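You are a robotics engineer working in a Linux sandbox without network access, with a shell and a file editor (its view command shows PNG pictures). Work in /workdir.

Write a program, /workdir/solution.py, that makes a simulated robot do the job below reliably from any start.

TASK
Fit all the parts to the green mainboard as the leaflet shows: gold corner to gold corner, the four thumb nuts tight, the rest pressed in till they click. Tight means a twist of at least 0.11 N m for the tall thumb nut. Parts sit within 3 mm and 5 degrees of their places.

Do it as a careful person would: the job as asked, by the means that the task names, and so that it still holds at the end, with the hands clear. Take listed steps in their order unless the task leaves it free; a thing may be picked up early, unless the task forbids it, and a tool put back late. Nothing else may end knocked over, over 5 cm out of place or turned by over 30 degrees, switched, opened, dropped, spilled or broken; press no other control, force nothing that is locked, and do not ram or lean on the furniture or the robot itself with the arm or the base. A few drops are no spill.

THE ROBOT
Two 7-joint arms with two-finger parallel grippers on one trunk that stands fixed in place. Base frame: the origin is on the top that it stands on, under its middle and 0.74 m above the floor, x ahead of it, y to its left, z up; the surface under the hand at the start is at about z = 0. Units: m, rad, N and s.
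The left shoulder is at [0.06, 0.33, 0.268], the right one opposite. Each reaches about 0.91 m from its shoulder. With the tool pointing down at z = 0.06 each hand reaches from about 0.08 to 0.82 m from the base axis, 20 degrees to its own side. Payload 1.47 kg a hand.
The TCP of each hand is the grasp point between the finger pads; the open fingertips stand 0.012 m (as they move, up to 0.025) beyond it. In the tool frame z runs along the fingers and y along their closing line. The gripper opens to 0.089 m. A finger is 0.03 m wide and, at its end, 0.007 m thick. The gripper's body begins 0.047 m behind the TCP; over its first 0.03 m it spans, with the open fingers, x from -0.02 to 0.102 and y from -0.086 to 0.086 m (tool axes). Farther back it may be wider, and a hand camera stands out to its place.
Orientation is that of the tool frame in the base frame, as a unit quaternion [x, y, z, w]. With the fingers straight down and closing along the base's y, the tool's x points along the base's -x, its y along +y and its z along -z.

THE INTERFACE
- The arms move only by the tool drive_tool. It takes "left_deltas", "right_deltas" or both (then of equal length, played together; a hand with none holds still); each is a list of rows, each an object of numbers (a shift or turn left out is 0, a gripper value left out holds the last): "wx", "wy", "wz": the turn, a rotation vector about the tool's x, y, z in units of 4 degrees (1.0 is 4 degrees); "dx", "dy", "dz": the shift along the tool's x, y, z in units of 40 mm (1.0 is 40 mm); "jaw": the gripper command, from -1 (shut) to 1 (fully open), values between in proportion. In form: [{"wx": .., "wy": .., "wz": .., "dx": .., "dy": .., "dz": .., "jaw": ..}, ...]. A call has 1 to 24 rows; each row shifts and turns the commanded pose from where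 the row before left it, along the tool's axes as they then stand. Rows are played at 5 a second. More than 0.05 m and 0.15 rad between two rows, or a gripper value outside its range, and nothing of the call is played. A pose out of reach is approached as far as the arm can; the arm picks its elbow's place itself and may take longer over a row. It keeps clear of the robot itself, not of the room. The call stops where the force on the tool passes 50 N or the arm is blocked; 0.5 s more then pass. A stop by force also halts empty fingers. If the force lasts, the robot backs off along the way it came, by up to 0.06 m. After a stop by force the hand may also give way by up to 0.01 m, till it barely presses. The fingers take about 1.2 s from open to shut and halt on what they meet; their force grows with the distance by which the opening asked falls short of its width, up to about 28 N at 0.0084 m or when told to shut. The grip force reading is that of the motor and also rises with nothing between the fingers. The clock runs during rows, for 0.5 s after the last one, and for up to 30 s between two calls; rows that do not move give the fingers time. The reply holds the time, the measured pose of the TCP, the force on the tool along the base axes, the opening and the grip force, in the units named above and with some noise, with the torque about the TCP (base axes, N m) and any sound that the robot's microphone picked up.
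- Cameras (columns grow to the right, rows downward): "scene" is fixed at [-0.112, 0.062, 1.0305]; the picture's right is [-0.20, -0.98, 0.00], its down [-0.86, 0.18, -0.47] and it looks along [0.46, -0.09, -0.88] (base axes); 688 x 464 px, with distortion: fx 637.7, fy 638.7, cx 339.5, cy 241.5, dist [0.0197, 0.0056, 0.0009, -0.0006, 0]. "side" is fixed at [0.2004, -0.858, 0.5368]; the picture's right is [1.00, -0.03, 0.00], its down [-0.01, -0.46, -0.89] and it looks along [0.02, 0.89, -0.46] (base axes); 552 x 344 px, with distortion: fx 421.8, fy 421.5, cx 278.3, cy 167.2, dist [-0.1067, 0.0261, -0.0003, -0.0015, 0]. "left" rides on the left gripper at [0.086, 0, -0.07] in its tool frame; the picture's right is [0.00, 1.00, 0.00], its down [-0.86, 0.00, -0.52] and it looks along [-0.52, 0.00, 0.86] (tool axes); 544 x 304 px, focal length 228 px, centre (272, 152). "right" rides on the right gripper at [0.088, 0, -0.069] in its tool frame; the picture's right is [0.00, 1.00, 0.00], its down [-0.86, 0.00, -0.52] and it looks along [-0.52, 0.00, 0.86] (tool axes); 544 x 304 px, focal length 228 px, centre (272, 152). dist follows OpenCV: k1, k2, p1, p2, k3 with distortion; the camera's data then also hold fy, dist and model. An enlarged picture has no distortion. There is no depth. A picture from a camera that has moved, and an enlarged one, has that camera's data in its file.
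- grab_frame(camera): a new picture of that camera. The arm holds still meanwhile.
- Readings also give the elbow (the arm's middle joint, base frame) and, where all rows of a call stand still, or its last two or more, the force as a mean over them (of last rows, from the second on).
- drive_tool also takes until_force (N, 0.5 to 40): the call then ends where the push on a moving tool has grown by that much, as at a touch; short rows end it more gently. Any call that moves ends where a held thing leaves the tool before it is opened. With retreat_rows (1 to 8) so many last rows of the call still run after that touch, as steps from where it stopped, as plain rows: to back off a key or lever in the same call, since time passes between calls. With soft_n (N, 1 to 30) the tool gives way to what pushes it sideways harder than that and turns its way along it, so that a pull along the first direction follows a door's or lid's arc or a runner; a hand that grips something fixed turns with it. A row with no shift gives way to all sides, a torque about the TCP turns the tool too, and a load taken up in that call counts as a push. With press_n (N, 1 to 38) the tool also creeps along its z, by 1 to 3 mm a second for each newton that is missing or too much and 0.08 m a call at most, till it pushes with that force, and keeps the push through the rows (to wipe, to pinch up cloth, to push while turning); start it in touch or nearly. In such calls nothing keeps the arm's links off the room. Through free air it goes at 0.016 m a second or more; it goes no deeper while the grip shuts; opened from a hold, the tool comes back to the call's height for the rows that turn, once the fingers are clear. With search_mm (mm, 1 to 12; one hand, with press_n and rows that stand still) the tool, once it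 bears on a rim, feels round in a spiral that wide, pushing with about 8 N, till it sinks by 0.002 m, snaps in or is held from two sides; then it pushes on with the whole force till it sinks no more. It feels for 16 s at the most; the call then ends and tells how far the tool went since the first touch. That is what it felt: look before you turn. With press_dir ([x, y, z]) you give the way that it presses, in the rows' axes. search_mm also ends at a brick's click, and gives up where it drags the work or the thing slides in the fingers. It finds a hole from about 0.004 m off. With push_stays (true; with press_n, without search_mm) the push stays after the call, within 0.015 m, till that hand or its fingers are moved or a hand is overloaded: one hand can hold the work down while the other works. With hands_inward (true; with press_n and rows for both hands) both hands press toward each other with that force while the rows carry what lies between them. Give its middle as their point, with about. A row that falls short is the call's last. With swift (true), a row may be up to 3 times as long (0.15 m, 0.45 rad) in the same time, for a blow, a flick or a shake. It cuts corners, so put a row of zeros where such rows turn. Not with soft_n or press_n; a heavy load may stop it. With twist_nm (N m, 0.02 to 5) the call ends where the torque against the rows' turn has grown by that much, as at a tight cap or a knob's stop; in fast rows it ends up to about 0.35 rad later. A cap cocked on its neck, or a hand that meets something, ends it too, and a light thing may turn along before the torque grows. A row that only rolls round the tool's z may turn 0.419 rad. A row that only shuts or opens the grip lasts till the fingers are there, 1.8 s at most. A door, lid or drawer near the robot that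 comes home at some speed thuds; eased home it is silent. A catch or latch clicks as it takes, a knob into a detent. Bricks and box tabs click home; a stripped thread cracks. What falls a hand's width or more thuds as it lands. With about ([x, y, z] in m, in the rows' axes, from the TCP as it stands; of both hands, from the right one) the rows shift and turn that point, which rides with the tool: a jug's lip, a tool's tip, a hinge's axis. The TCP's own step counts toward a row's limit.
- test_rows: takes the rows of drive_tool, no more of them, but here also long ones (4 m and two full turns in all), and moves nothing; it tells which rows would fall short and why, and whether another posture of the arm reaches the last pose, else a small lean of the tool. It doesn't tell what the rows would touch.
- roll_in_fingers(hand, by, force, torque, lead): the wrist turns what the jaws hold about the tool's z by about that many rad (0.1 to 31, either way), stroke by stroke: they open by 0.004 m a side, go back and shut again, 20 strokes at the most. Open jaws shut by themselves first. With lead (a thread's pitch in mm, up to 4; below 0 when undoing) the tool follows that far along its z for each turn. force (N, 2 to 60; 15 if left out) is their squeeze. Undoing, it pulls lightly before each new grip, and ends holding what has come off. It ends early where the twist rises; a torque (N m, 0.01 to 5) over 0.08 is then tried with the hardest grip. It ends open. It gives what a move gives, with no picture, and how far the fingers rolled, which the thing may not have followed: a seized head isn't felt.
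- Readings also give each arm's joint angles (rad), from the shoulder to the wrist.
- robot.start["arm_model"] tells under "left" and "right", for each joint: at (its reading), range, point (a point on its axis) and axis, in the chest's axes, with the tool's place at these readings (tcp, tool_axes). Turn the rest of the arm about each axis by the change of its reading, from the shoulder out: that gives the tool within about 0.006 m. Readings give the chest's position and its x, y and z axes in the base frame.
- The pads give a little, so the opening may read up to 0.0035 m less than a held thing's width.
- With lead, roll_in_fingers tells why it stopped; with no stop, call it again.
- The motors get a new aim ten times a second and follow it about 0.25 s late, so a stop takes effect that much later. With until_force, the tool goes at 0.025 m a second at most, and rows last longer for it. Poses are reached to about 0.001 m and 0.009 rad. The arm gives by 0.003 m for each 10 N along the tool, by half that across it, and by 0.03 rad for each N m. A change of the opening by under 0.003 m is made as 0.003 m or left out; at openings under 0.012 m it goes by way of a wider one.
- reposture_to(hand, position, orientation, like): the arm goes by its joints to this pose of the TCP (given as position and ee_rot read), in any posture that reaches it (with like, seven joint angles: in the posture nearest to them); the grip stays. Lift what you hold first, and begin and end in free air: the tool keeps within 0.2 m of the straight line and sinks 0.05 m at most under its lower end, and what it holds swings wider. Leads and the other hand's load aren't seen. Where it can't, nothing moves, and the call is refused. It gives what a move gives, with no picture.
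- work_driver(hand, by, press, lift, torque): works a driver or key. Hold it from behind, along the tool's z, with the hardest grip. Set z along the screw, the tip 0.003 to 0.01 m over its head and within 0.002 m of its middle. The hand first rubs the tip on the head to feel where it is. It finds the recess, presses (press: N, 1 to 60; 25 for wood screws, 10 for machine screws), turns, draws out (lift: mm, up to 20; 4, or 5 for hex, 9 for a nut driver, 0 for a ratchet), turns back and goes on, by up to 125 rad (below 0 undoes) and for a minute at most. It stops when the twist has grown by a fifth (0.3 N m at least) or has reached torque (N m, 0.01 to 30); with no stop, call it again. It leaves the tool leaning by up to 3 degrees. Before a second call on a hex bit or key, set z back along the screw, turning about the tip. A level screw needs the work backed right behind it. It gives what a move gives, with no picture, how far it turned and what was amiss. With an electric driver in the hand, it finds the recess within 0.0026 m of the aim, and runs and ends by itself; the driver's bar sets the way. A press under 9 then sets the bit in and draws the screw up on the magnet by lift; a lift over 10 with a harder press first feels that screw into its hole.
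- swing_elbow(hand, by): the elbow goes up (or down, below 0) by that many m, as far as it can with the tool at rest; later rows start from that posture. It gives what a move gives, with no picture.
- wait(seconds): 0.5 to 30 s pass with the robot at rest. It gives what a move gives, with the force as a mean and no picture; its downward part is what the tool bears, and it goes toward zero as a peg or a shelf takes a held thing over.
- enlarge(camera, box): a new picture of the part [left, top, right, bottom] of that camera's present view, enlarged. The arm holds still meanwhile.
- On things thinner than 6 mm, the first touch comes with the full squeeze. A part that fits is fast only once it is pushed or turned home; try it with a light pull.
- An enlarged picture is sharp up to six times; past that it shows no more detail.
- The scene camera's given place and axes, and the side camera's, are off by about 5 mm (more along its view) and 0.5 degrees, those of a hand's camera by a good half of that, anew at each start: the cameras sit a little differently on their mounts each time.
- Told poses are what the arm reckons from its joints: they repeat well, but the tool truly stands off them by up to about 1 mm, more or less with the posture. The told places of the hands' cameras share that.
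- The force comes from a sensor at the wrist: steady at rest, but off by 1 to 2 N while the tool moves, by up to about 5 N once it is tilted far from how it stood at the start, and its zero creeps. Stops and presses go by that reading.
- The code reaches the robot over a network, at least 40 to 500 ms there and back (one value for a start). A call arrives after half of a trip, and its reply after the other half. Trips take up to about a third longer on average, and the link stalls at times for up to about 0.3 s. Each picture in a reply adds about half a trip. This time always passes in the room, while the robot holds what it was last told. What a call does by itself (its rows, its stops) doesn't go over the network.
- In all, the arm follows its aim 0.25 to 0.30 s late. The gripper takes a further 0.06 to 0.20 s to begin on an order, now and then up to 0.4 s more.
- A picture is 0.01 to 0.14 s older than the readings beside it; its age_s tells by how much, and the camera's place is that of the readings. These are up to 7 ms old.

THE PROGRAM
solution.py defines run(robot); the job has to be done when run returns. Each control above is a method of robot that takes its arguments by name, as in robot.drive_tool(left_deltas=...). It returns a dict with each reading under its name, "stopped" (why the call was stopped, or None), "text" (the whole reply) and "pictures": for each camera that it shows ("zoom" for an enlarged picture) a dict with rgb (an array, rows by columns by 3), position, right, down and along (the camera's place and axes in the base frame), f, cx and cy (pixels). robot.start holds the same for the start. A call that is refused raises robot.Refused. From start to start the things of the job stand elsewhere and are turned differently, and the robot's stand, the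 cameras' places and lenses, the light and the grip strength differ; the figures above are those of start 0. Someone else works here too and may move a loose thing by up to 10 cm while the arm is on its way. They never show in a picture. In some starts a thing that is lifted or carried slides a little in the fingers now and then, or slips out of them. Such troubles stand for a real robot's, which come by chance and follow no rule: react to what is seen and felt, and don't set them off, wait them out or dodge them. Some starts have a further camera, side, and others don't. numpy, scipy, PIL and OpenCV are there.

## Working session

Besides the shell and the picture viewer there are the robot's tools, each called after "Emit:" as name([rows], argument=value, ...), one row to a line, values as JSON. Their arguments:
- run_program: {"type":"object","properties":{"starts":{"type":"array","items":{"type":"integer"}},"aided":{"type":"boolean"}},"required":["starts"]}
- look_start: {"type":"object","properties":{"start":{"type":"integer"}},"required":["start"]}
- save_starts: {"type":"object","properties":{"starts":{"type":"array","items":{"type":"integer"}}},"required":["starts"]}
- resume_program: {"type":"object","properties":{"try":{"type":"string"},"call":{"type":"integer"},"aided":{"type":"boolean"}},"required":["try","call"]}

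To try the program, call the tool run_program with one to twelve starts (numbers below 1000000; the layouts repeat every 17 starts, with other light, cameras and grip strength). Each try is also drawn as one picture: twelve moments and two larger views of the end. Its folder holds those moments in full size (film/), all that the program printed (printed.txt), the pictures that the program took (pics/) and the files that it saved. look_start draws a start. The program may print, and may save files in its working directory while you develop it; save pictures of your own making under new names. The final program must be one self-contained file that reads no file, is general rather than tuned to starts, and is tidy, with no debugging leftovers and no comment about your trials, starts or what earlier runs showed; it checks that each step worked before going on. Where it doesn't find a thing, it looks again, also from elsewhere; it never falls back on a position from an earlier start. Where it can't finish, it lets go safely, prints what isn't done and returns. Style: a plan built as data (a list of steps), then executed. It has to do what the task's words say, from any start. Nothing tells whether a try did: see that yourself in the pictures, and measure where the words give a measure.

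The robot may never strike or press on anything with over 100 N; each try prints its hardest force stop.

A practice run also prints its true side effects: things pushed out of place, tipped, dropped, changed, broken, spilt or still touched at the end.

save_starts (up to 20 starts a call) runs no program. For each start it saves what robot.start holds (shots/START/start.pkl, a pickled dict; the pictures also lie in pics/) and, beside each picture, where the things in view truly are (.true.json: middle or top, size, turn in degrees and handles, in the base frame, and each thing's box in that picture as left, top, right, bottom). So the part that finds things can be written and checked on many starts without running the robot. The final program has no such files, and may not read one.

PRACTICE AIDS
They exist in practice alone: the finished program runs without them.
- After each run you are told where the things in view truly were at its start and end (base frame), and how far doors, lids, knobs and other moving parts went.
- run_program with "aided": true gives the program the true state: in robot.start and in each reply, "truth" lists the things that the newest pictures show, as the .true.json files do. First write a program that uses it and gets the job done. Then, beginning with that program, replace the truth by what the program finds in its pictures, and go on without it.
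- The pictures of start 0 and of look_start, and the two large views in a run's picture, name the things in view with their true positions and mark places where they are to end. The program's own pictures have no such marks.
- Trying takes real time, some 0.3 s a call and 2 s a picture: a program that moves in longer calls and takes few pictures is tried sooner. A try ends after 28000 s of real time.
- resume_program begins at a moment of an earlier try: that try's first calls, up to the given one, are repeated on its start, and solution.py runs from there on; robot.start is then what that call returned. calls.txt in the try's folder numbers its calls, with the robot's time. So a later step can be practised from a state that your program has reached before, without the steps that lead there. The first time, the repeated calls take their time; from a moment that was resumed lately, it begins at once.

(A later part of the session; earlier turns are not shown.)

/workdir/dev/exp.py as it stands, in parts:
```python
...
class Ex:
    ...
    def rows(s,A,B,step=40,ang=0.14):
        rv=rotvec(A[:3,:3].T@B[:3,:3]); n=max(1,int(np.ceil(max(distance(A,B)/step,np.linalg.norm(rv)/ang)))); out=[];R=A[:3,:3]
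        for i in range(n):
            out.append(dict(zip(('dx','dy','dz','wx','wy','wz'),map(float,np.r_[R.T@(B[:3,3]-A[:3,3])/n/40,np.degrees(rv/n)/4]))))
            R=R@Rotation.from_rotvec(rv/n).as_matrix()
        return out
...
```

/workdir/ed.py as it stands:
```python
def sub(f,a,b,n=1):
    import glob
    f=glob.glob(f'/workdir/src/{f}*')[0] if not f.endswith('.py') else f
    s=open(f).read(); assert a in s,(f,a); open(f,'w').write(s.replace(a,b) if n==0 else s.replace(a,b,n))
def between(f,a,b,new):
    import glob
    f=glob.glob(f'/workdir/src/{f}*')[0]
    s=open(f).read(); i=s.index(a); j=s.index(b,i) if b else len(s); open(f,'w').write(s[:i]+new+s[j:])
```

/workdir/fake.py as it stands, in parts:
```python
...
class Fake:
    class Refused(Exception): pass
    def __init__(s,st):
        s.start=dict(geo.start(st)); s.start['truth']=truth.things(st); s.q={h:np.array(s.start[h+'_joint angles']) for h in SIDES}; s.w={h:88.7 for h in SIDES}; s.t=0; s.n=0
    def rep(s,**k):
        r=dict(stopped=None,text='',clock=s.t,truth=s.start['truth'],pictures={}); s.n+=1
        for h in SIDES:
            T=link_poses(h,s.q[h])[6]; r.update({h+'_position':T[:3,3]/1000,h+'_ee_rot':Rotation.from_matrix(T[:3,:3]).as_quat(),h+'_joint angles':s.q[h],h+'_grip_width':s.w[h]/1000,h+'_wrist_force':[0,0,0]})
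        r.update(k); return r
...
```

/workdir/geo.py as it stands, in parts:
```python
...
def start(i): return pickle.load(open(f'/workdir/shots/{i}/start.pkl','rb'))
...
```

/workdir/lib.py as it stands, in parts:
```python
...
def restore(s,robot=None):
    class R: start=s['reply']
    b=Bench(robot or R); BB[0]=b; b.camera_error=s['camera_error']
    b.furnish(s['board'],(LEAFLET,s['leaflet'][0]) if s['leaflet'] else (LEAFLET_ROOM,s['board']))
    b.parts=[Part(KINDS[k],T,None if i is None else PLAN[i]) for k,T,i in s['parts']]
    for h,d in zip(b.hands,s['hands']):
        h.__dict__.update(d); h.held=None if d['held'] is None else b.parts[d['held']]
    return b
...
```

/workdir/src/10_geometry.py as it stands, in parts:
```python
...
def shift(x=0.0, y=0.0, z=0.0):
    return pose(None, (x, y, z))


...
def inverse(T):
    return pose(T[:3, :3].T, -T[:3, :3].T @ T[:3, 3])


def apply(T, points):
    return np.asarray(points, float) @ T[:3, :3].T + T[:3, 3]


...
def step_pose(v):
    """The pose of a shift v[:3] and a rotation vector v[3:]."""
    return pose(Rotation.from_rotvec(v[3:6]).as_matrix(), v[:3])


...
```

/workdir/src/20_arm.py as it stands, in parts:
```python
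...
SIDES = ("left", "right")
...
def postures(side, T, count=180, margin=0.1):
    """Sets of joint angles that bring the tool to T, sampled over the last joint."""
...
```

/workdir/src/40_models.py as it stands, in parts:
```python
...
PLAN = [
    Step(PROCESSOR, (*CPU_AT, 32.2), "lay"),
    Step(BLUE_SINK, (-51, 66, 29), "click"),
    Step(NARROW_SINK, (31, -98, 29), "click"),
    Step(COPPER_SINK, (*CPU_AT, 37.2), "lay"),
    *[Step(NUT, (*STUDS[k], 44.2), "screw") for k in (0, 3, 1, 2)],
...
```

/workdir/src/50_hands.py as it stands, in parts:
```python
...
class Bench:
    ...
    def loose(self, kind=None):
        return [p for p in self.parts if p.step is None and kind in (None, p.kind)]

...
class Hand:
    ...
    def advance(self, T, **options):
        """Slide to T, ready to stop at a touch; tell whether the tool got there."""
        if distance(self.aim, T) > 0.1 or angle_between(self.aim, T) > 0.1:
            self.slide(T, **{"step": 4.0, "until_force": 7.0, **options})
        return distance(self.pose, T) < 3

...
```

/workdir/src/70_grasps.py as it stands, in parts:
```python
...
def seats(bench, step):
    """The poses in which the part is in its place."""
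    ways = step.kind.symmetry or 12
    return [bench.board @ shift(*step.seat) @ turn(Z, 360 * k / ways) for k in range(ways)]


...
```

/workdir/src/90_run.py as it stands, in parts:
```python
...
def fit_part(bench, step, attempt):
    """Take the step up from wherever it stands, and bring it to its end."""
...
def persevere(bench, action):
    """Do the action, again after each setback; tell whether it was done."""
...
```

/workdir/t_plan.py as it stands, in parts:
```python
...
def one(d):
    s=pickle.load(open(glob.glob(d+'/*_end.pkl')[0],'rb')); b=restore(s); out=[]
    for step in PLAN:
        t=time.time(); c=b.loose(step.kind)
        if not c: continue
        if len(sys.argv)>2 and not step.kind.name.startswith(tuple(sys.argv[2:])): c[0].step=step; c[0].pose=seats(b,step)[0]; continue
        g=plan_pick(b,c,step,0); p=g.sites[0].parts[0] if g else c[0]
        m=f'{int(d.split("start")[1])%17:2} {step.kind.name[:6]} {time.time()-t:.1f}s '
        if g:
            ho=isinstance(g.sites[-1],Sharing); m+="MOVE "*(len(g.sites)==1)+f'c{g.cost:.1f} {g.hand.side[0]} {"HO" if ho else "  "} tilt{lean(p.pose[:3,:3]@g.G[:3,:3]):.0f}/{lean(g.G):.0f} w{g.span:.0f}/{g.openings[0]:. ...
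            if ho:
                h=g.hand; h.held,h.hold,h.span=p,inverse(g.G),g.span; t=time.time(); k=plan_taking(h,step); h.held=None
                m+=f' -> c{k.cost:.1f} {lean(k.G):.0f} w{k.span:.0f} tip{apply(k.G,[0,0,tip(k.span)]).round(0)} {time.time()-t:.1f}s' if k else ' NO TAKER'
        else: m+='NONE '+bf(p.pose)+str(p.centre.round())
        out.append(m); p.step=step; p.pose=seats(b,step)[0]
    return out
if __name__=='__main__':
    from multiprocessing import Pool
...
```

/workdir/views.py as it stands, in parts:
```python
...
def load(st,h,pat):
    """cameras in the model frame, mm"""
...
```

Emit:
run_program(starts=[11,13], aided=true)

```text
start 11: the program ran to its end; ended at 64 s after 32 calls; force stops 0; side effects: none; picture: runs/015_start11/film.png
truly, at the start (base frame, m): copper heat sink middle [0.265, -0.088, 0.027], turned -90.0 degrees; new processor middle [0.24, 0.399, 0.024], turned -90.0 degrees; tall thumb nut middle [0.298, -0.229, 0.01], turned -86.0 degrees; tall thumb nut middle [0.298, -0.156, 0.02], turned 155.0 degrees; tall thumb nut middle [0.134, -0.195, 0.009], turned 116.0 degrees; tall thumb nut middle [0.14, -0.013, 0.009], turned -104.0 degrees; red memory stick middle [0.272, 0.272, 0.028], turned -90.0 degrees; red memory stick middle [0.272, 0.3, 0.028], turned -90.0 degrees; red memory stick middle [0.272, 0.328, 0.028], turned -90.0 degrees; red memory stick middle [0.272, 0.356, 0.028], turned -90.0 degrees; graphics card middle [0.453, 0.413, 0.021], turned 133.0 degrees; network card middle [0.448, 0.294, 0.02], turned 76.0 degrees; narrow heat sink middle [0.367, -0.078, 0.016], turned 60.0 degrees; blue heat sink middle [0.441, -0.15, 0.02], turned 99.0 degrees; boot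 module middle [0.405, -0.064, 0.031], turned -90.0 degrees; security module middle [0.361, -0.144, 0.015], turned -136.0 degrees
truly, at the end (base frame, m): copper heat sink middle [0.265, -0.088, 0.027], turned -90.0 degrees; new processor middle [0.24, 0.399, 0.024], turned -90.0 degrees; tall thumb nut middle [0.298, -0.229, 0.01], turned -86.0 degrees; tall thumb nut middle [0.298, -0.156, 0.02], turned 155.0 degrees; tall thumb nut middle [0.134, -0.195, 0.009], turned 116.0 degrees; tall thumb nut middle [0.14, -0.013, 0.009], turned -104.0 degrees; red memory stick middle [0.272, 0.272, 0.028], turned -90.0 degrees; red memory stick middle [0.272, 0.3, 0.028], turned -90.0 degrees; red memory stick middle [0.272, 0.328, 0.028], turned -90.0 degrees; red memory stick middle [0.272, 0.356, 0.028], turned -90.0 degrees; graphics card middle [0.453, 0.413, 0.021], turned 133.0 degrees; network card middle [0.448, 0.294, 0.02], turned 76.0 degrees; narrow heat sink middle [0.367, -0.078, 0.016], turned 60.0 degrees; blue heat sink middle [0.441, -0.15, 0.02], turned 99.0 degrees; boot module middle [0.405, -0.064, 0.031], turned -90.0 degrees; security module middle [0.361, -0.144, 0.015], turned -136.0 degrees
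ution.py", line 1552, in search
    sweep(bench, traces, done, on_board=True)
    ~~~~~^^^^^^^^^^^^^^^^^^^^^^^^^^^^^^^^^^^^
  File "solution.py", line 1536, in sweep
    for point in apply(bench.board, [(*at, 20) for at in spots]):
                 ~~~~~^^^^^^^^^^^^^^^^^^^^^^^^^^^^^^^^^^^^^^^^^^
  File "solution.py", line 47, in apply
    return np.asarray(points, float) @ T[:3, :3].T + T[:3, 3]
           ~~~~~~~~~~~~~~~~~~~~~~~~~~^~~~~~~~~~~~~
ValueError: matmul: Input operand 1 has a mismatch in its core dimension 0, with gufunc signature (n?,k),(k,m?)->(n?,m?) (size 3 is different from 0)

start 13: the program ran to its end; ended at 59 s after 32 calls; force stops 0; side effects: none; picture: runs/015_start13/film.png
truly, at the start (base frame, m): copper heat sink middle [0.146, -0.195, 0.015], turned 110.0 degrees; new processor middle [0.24, 0.399, 0.024], turned -90.0 degrees; tall thumb nut middle [0.245, -0.242, 0.01], turned -66.0 degrees; tall thumb nut middle [0.142, -0.047, 0.009], turned 59.0 degrees; tall thumb nut middle [0.192, -0.052, 0.02], turned 94.0 degrees; tall thumb nut middle [0.272, -0.055, 0.02], turned -169.0 degrees; red memory stick middle [0.272, 0.272, 0.028], turned -90.0 degrees; red memory stick middle [0.272, 0.3, 0.028], turned -90.0 degrees; red memory stick middle [0.272, 0.328, 0.028], turned -90.0 degrees; red memory stick middle [0.272, 0.356, 0.028], turned -90.0 degrees; graphics card middle [0.451, 0.434, 0.019], turned -12.0 degrees; network card middle [0.421, 0.336, 0.042], turned -90.0 degrees; narrow heat sink middle [0.345, -0.084, 0.021], turned -90.0 degrees; blue heat sink middle [0.348, -0.18, 0.02], turned -14.0 degrees; boot module middle [0.405, -0.064, 0.031], turned -90.0 degrees; security module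 middle [0.432, -0.163, 0.015], turned 18.0 degrees
truly, at the end (base frame, m): copper heat sink middle [0.146, -0.195, 0.015], turned 110.0 degrees; new processor middle [0.24, 0.399, 0.024], turned -90.0 degrees; tall thumb nut middle [0.245, -0.242, 0.01], turned -66.0 degrees; tall thumb nut middle [0.142, -0.047, 0.009], turned 59.0 degrees; tall thumb nut middle [0.192, -0.052, 0.02], turned 94.0 degrees; tall thumb nut middle [0.272, -0.055, 0.02], turned -169.0 degrees; red memory stick middle [0.272, 0.272, 0.028], turned -90.0 degrees; red memory stick middle [0.272, 0.3, 0.028], turned -90.0 degrees; red memory stick middle [0.272, 0.328, 0.028], turned -90.0 degrees; red memory stick middle [0.272, 0.356, 0.028], turned -90.0 degrees; graphics card middle [0.451, 0.434, 0.019], turned -12.0 degrees; network card middle [0.421, 0.336, 0.042], turned -90.0 degrees; narrow heat sink middle [0.345, -0.084, 0.021], turned -90.0 degrees; blue heat sink middle [0.348, -0.18, 0.02], turned -14.0 degrees; boot module middle [0.405, -0.064, 0.031], turned -90.0 degrees; security module middle [0.432, -0.163, 0.015], turned 18.0 degrees
ution.py", line 1552, in search
    sweep(bench, traces, done, on_board=True)
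    ~~~~~^^^^^^^^^^^^^^^^^^^^^^^^^^^^^^^^^^^^
  File "solution.py", line 1536, in sweep
    for point in apply(bench.board, [(*at, 20) for at in spots]):
                 ~~~~~^^^^^^^^^^^^^^^^^^^^^^^^^^^^^^^^^^^^^^^^^^
  File "solution.py", line 47, in apply
    return np.asarray(points, float) @ T[:3, :3].T + T[:3, 3]
           ~~~~~~~~~~~~~~~~~~~~~~~~~~^~~~~~~~~~~~~
ValueError: matmul: Input operand 1 has a mismatch in its core dimension 0, with gufunc signature (n?,k),(k,m?)->(n?,m?) (size 3 is different from 0)
```

```bash
cd /workdir && python - <<'E'
from ed import *
sub('64','''    for point in apply(bench.board, [(*at, 20) for at in spots]):
        if done():
            break
''','''    for at in spots:
        if done():
            break
        point = apply(bench.board, (*at, 20))
''')
E
cat > t_dry2.py <<'E'
"""dry run of the manipulation with perfect vision: t_dry2.py 'runs/014*' [step indices]"""
exec(open('fake.py').read())
import traceback,io,contextlib
fit=lambda shape,T,*a,**k:T
judge=lambda *a,**k:(.9,.9,.9)
polish=lambda shape,T,*a,**k:(.9,T)
pinpoint=lambda *a,**k:.9
SPAN=[0]; _close=close_on
def close_on(hand,part,G,span,opening):
    SPAN[0]=span; _close(hand,part,G,span,opening); SPAN[0]=0
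    hand.hold=inverse(G)
class F2(Fake):
    def drive_tool(s,**k):
        h=[h for h in BB[0].hands if h.side+'_deltas' in k][0]; rows=k[h.side+'_deltas']; stop=None; text=''
        if 'jaw' in rows[0]:
            s.w[h.side]=max((rows[0]['jaw']+1)*44.5,SPAN[0] if rows[0]['jaw']==-1 else 0); s.t+=1.5; return s.rep()
        T=shift(*-h.bias)@h.aim; uf=k.get('until_force',0)
        for r in rows:
            T=T@step_pose(np.array([r.get(n,0) for n in ('dx','dy','dz','wx','wy','wz')])*[40,40,40,*np.radians([4,4,4])]); s.t+=.2
        if uf>10: return s.rep(stopped='touch',text='heard: snap')
        if uf==6: T[2,3]+=6; stop='touch'
        if uf==3: T[2,3]+=7; stop='touch'
        q=postures(h.side,T,720,0.02)
        if not len(q): raise s.Refused('reach')
        s.q[h.side]=q[((q-s.q[h.side])**2).sum(1).argmin()]
        return s.rep(stopped=stop)
    def roll_in_fingers(s,**k): s.t+=100; return s.rep(stopped='the twist at the wrist rose to the torque asked for')
def one(d):
    st=int(d.split('start')[1]); r=F2(st%17); s=pickle.load(open(glob.glob(d+'/*_end.pkl')[0],'rb'))
    for h in SIDES: r.q[h]=np.array(s['reply'][h+'_joint angles'])
    r.start.update(r.rep(pictures=r.start['pictures'])); b=restore(s,r)
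    for h in b.hands: h.aim=h.pose
    out=[]; global say
    def say(*a):
        if a[0] in('PICK','TAKE','SETBACK'): msg.append(' '.join(map(str,a)).replace("'",''))
    for i,step in enumerate(PLAN):
        msg=[]; t=time.process_time(); t0=r.t
        if len(sys.argv)>2 and str(i) not in sys.argv[2:]:
            p=b.loose(step.kind)[0]; p.step=step; p.pose=seats(b,step)[0]; continue
        try:
            with contextlib.redirect_stdout(io.StringIO()): ok=persevere(b,lambda a:fit_part(b,step,a))
        except Exception: return out+[traceback.format_exc()[-900:]]
        t=time.process_time()-t
        if not ok or t>12 or any('SETB' in m for m in msg) or os.environ.get('ALL'): out.append(f'{st%17:2} {i} {step.kind.name[:6]} {"ok" if ok else "FAILED"} cpu{t:.0f} sim{r.t-t0:.0f} '+' | '.join(msg)[:420])
        if not ok:
            for h in b.hands: h.held=None
            p=([p for p in b.parts if p.step is step]+b.loose(step.kind))[0]; p.step=step; p.pose=seats(b,step)[0]
    return out+[f'{st%17} sim {r.t:.0f} calls {r.n}']
if __name__=='__main__':
    from multiprocessing import Pool
    for r in Pool(2).imap(one,sorted(glob.glob(sys.argv[1]))): print('\n'.join(r))
E
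time ALL=1 python t_dry2.py 'runs/014*45'
```

```text
11 0 proces ok cpu6 sim41 PICK left c2.8 [Site, Site] tilt 14/15 38.0 [45.0, 47.0] [ 0.  -7.6  3.5] | SETBACK no free way for the right arm 0 | SETBACK no free way for the right arm 0 | SETBACK no free way for the left arm 0
11 1 blue h ok cpu11 sim148 PICK right c0.8 [Site, Site] tilt 6/0 40.0 [52.0, 49.0] [0.  0.  7.6] | SETBACK no free way for the left arm 0 | SETBACK no free way for the left arm 0 | PICK right c1.3 [Site, Site] tilt 0/0 40.0 [52.0, 49.0] [0.  0.  7.6] | SETBACK no free way for the left arm 0 | SETBACK no free way for the left arm 0 | SETBACK no free way for the left arm 0 | PICK right c1.2 [Site, Site] tilt 0/0 30.0 [42.0, 39.0] [0.  0.  7.6] |
11 2 narrow FAILED cpu9 sim0 SETBACK no free way for the left arm 0 | SETBACK no free way for the left arm 0 | SETBACK no free way for the left arm 0 | SETBACK no free way for the left arm 0 | SETBACK no free way for the left arm 0 | SETBACK no free way for the left arm 0 | SETBACK no free way for the left arm 0 | SETBACK no free way for the left arm 0 | SETBACK no free way for the left arm 0
11 3 copper ok cpu4 sim85 SETBACK no free way for the left arm 0 | PICK right c0.9 [Site, Site] tilt 0/0 50.0 [62.0, 59.0] [ 0.   0.  11.4] | SETBACK no free way for the right arm 0 | PICK left c1.2 [Site, Site] tilt 0/0 75.0 [87.0, 84.0] [ 0.   0.  13.6] | SETBACK the right camera cannot get a view 0 | SETBACK the right camera cannot get a view 0
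11 4 thumb  FAILED cpu26 sim118 PICK right c3.4 [Site, Site] tilt 52/30 20.0 [32.0, 29.0] [ 6. -0. 28.] | SETBACK no free way for the right arm 0 | PICK right c3.4 [Site, Site] tilt 52/30 20.0 [32.0, 29.0] [ 6. -0. 28.] | SETBACK no free way for the right arm 0 | PICK right c3.9 [Site, Site] tilt 52/30 20.0 [32.0, 29.0] [ 6. -0. 28.] | SETBACK no free way for the right arm 0 | PICK right c3.7 [Site, Site] tilt 52/30 20.0 [32.0, 29.0] [ 6. -0. 28.] 
11 5 thumb  FAILED cpu30 sim123 PICK right c3.4 [Site, Site] tilt 52/30 20.0 [32.0, 29.0] [ 6. -0. 28.] | SETBACK no free way for the right arm 0 | PICK right c3.6 [Site, Site] tilt 52/30 20.0 [32.0, 29.0] [ 6. -0. 28.] | SETBACK no free way for the right arm 0 | PICK right c3.4 [Site, Site] tilt 52/30 20.0 [32.0, 29.0] [ 6. -0. 28.] | SETBACK no free way for the right arm 0 | PICK right c4.0 [Site, Site] tilt 52/30 20.0 [32.0, 29.0] [ 6. -0. 28.] 
11 6 thumb  FAILED cpu26 sim123 PICK right c3.4 [Site, Site] tilt 52/30 20.0 [32.0, 29.0] [ 6. -0. 28.] | SETBACK no free way for the right arm 0 | PICK right c3.7 [Site, Site] tilt 52/30 20.0 [32.0, 29.0] [ 6. -0. 28.] | SETBACK no free way for the right arm 0 | PICK right c4.3 [Site, Site] tilt 52/30 20.0 [32.0, 29.0] [ 6. -0. 28.] | SETBACK no free way for the right arm 0 | PICK right c3.6 [Site, Site] tilt 52/30 20.0 [32.0, 29.0] [ 6. -0. 28.] 
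11 7 thumb  FAILED cpu29 sim132 PICK left c5.0 [Site, Sharing] tilt 11/75 11.0 [23.0, 21.0] [-0.95  0.55  5.6 ] | SETBACK no free way for the left arm 0 | PICK left c5.2 [Site, Sharing] tilt 11/75 11.0 [23.0, 21.0] [-0.95  0.55  5.6 ] | SETBACK no free way for the left arm 0 | PICK left c5.2 [Site, Sharing] tilt 11/75 11.0 [23.0, 21.0] [-0.95  0.55  5.6 ] | SETBACK no free way for the left arm 0 | PICK left c5.4 [Site, Site] tilt 36/45 20.0 [32.0, 
11 8 memory FAILED cpu9 sim28 PICK right c1.0 [Site, Site] tilt 1/0 6.8 [18.8, 15.8] [ 0.  0. 17.] | SETBACK no free way for the right arm 0 | SETBACK no free way for the right arm 0 | SETBACK no free way for the right arm 0 | SETBACK no free way for the right arm 0 | SETBACK no free way for the right arm 0 | SETBACK no free way for the right arm 0 | SETBACK no free way for the right arm 0 | SETBACK no free way for the right arm 0 | SETBACK no fr
11 9 memory ok cpu1 sim42 PICK right c1.8 [Site, Site] tilt 1/0 6.8 [18.8, 15.8] [ 0.  0. 27.]
11 10 memory FAILED cpu8 sim23 PICK right c2.1 [Site, Site] tilt 1/0 6.8 [18.8, 15.8] [ 0.  0. 27.] | SETBACK no free way for the right arm 0 | SETBACK no free way for the right arm 0 | SETBACK no free way for the right arm 0 | SETBACK no free way for the right arm 0 | SETBACK no free way for the right arm 0 | SETBACK no free way for the right arm 0 | SETBACK no free way for the right arm 0 | SETBACK no free way for the right arm 0 | SETBACK no fr
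11 11 memory ok cpu1 sim47 PICK right c2.0 [Site, Site] tilt 1/0 6.8 [18.8, 15.8] [ 0.  0. 27.]
11 12 securi ok cpu11 sim78 PICK left c5.9 [Site, Sharing] tilt 2/90 18.7 [25.7, 28.7] [0.  0.  2.2] | TAKE c0.8 tilt 0 9.6 [ 0.   0.  21.4] | SETBACK no free way for the left arm 0 | SETBACK no free way for the left arm 0 | SETBACK no free way for the right arm 0 | SETBACK no free way for the left arm 0
11 13 licenc ok cpu6 sim89 PICK right c0.6 [Site, Site] tilt 1/0 9.0 [21.0, 18.0] [ 0.   0.  31.8] | SETBACK no free way for the left arm 0 | SETBACK no free way for the left arm 0 | PICK left c0.8 [Site, Site] tilt 0/0 9.0 [21.0, 18.0] [ 0.   0.  31.8]
11 14 beeper ok cpu12 sim63 PICK left c5.6 [Site, Site] tilt 63/30 16.0 [28.0, 25.0] [ 9.27 -2.48 10.  ]
11 15 boot m FAILED cpu16 sim34 PICK right c0.6 [Site, Site] tilt 3/0 9.0 [21.0, 18.0] [ 0.   0.  26.2] | SETBACK no free way for the left arm 0 | SETBACK no free way for the left arm 0 | SETBACK no free way for the right arm 0 | SETBACK no free way for the left arm 0 | SETBACK no free way for the left arm 0 | SETBACK no free way for the right arm 0 | SETBACK no free way for the left arm 0 | SETBACK no free way for the left arm 0 | SETBACK no free 
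11 16 graphi ok cpu3 sim81 PICK left c5.2 [Site, Sharing] tilt 11/90 62.0 [74.0, 72.0] [36. -5. 31.] | TAKE c1.0 tilt 0 15.0 [ 1.5  0.  48.8]
11 17 networ ok cpu18 sim88 SETBACK no free way for the right arm 0 | SETBACK no free way for the right arm 0 | SETBACK no free way for the right arm 0 | SETBACK no free way for the right arm 0 | PICK left c8.5 [Site, Sharing] tilt 43/90 43.9 [50.9, 53.9] [-22.8    3.    29.45] | TAKE c0.9 tilt 0 10.0 [ 8.   0.  35.8] | SETBACK no free way for the left arm 0 | SETBACK no free way for the right arm 0
11 sim 1345 calls 746
real	3m47.554s
user	3m45.450s
sys	0m1.679s
```

```bash
cd /workdir; ls; wc -l src/*
```

```text
ba.py
build.py
cal.pkl
cal14.pkl
d_beep.py
d_board.py
d_cu.py
d_fix.py
d_key.py
d_parts.py
dev
dims.py
ed.py
fake.py
geo.py
go.sh
lg.sh
lib.py
log.txt
mont.py
mounts.pkl
pics
runs
shots
solution.py
src
src_ctx3
start0
t_all.py
t_balls.py
t_board.py
t_cal.py
t_col.py
t_dry.py
t_dry2.py
t_env.py
t_ep.py
t_fk.py
t_g.py
t_grip.py
t_lab.py
t_leaf.py
t_m.py
t_ov.py
t_pin.py
t_plan.py
t_scan.py
t_scanv.py
t_tr.py
t_v.py
truth.py
v
views.py
    12 src/00_head.py
   299 src/10_geometry.py
   123 src/20_arm.py
   283 src/30_vision.py
   221 src/40_models.py
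   310 src/50_hands.py
    63 src/60_looking.py
   103 src/62_survey.py
   215 src/64_finding.py
   313 src/70_grasps.py
   168 src/80_handling.py
   185 src/85_fitting.py
    53 src/90_run.py
  2348 total
```

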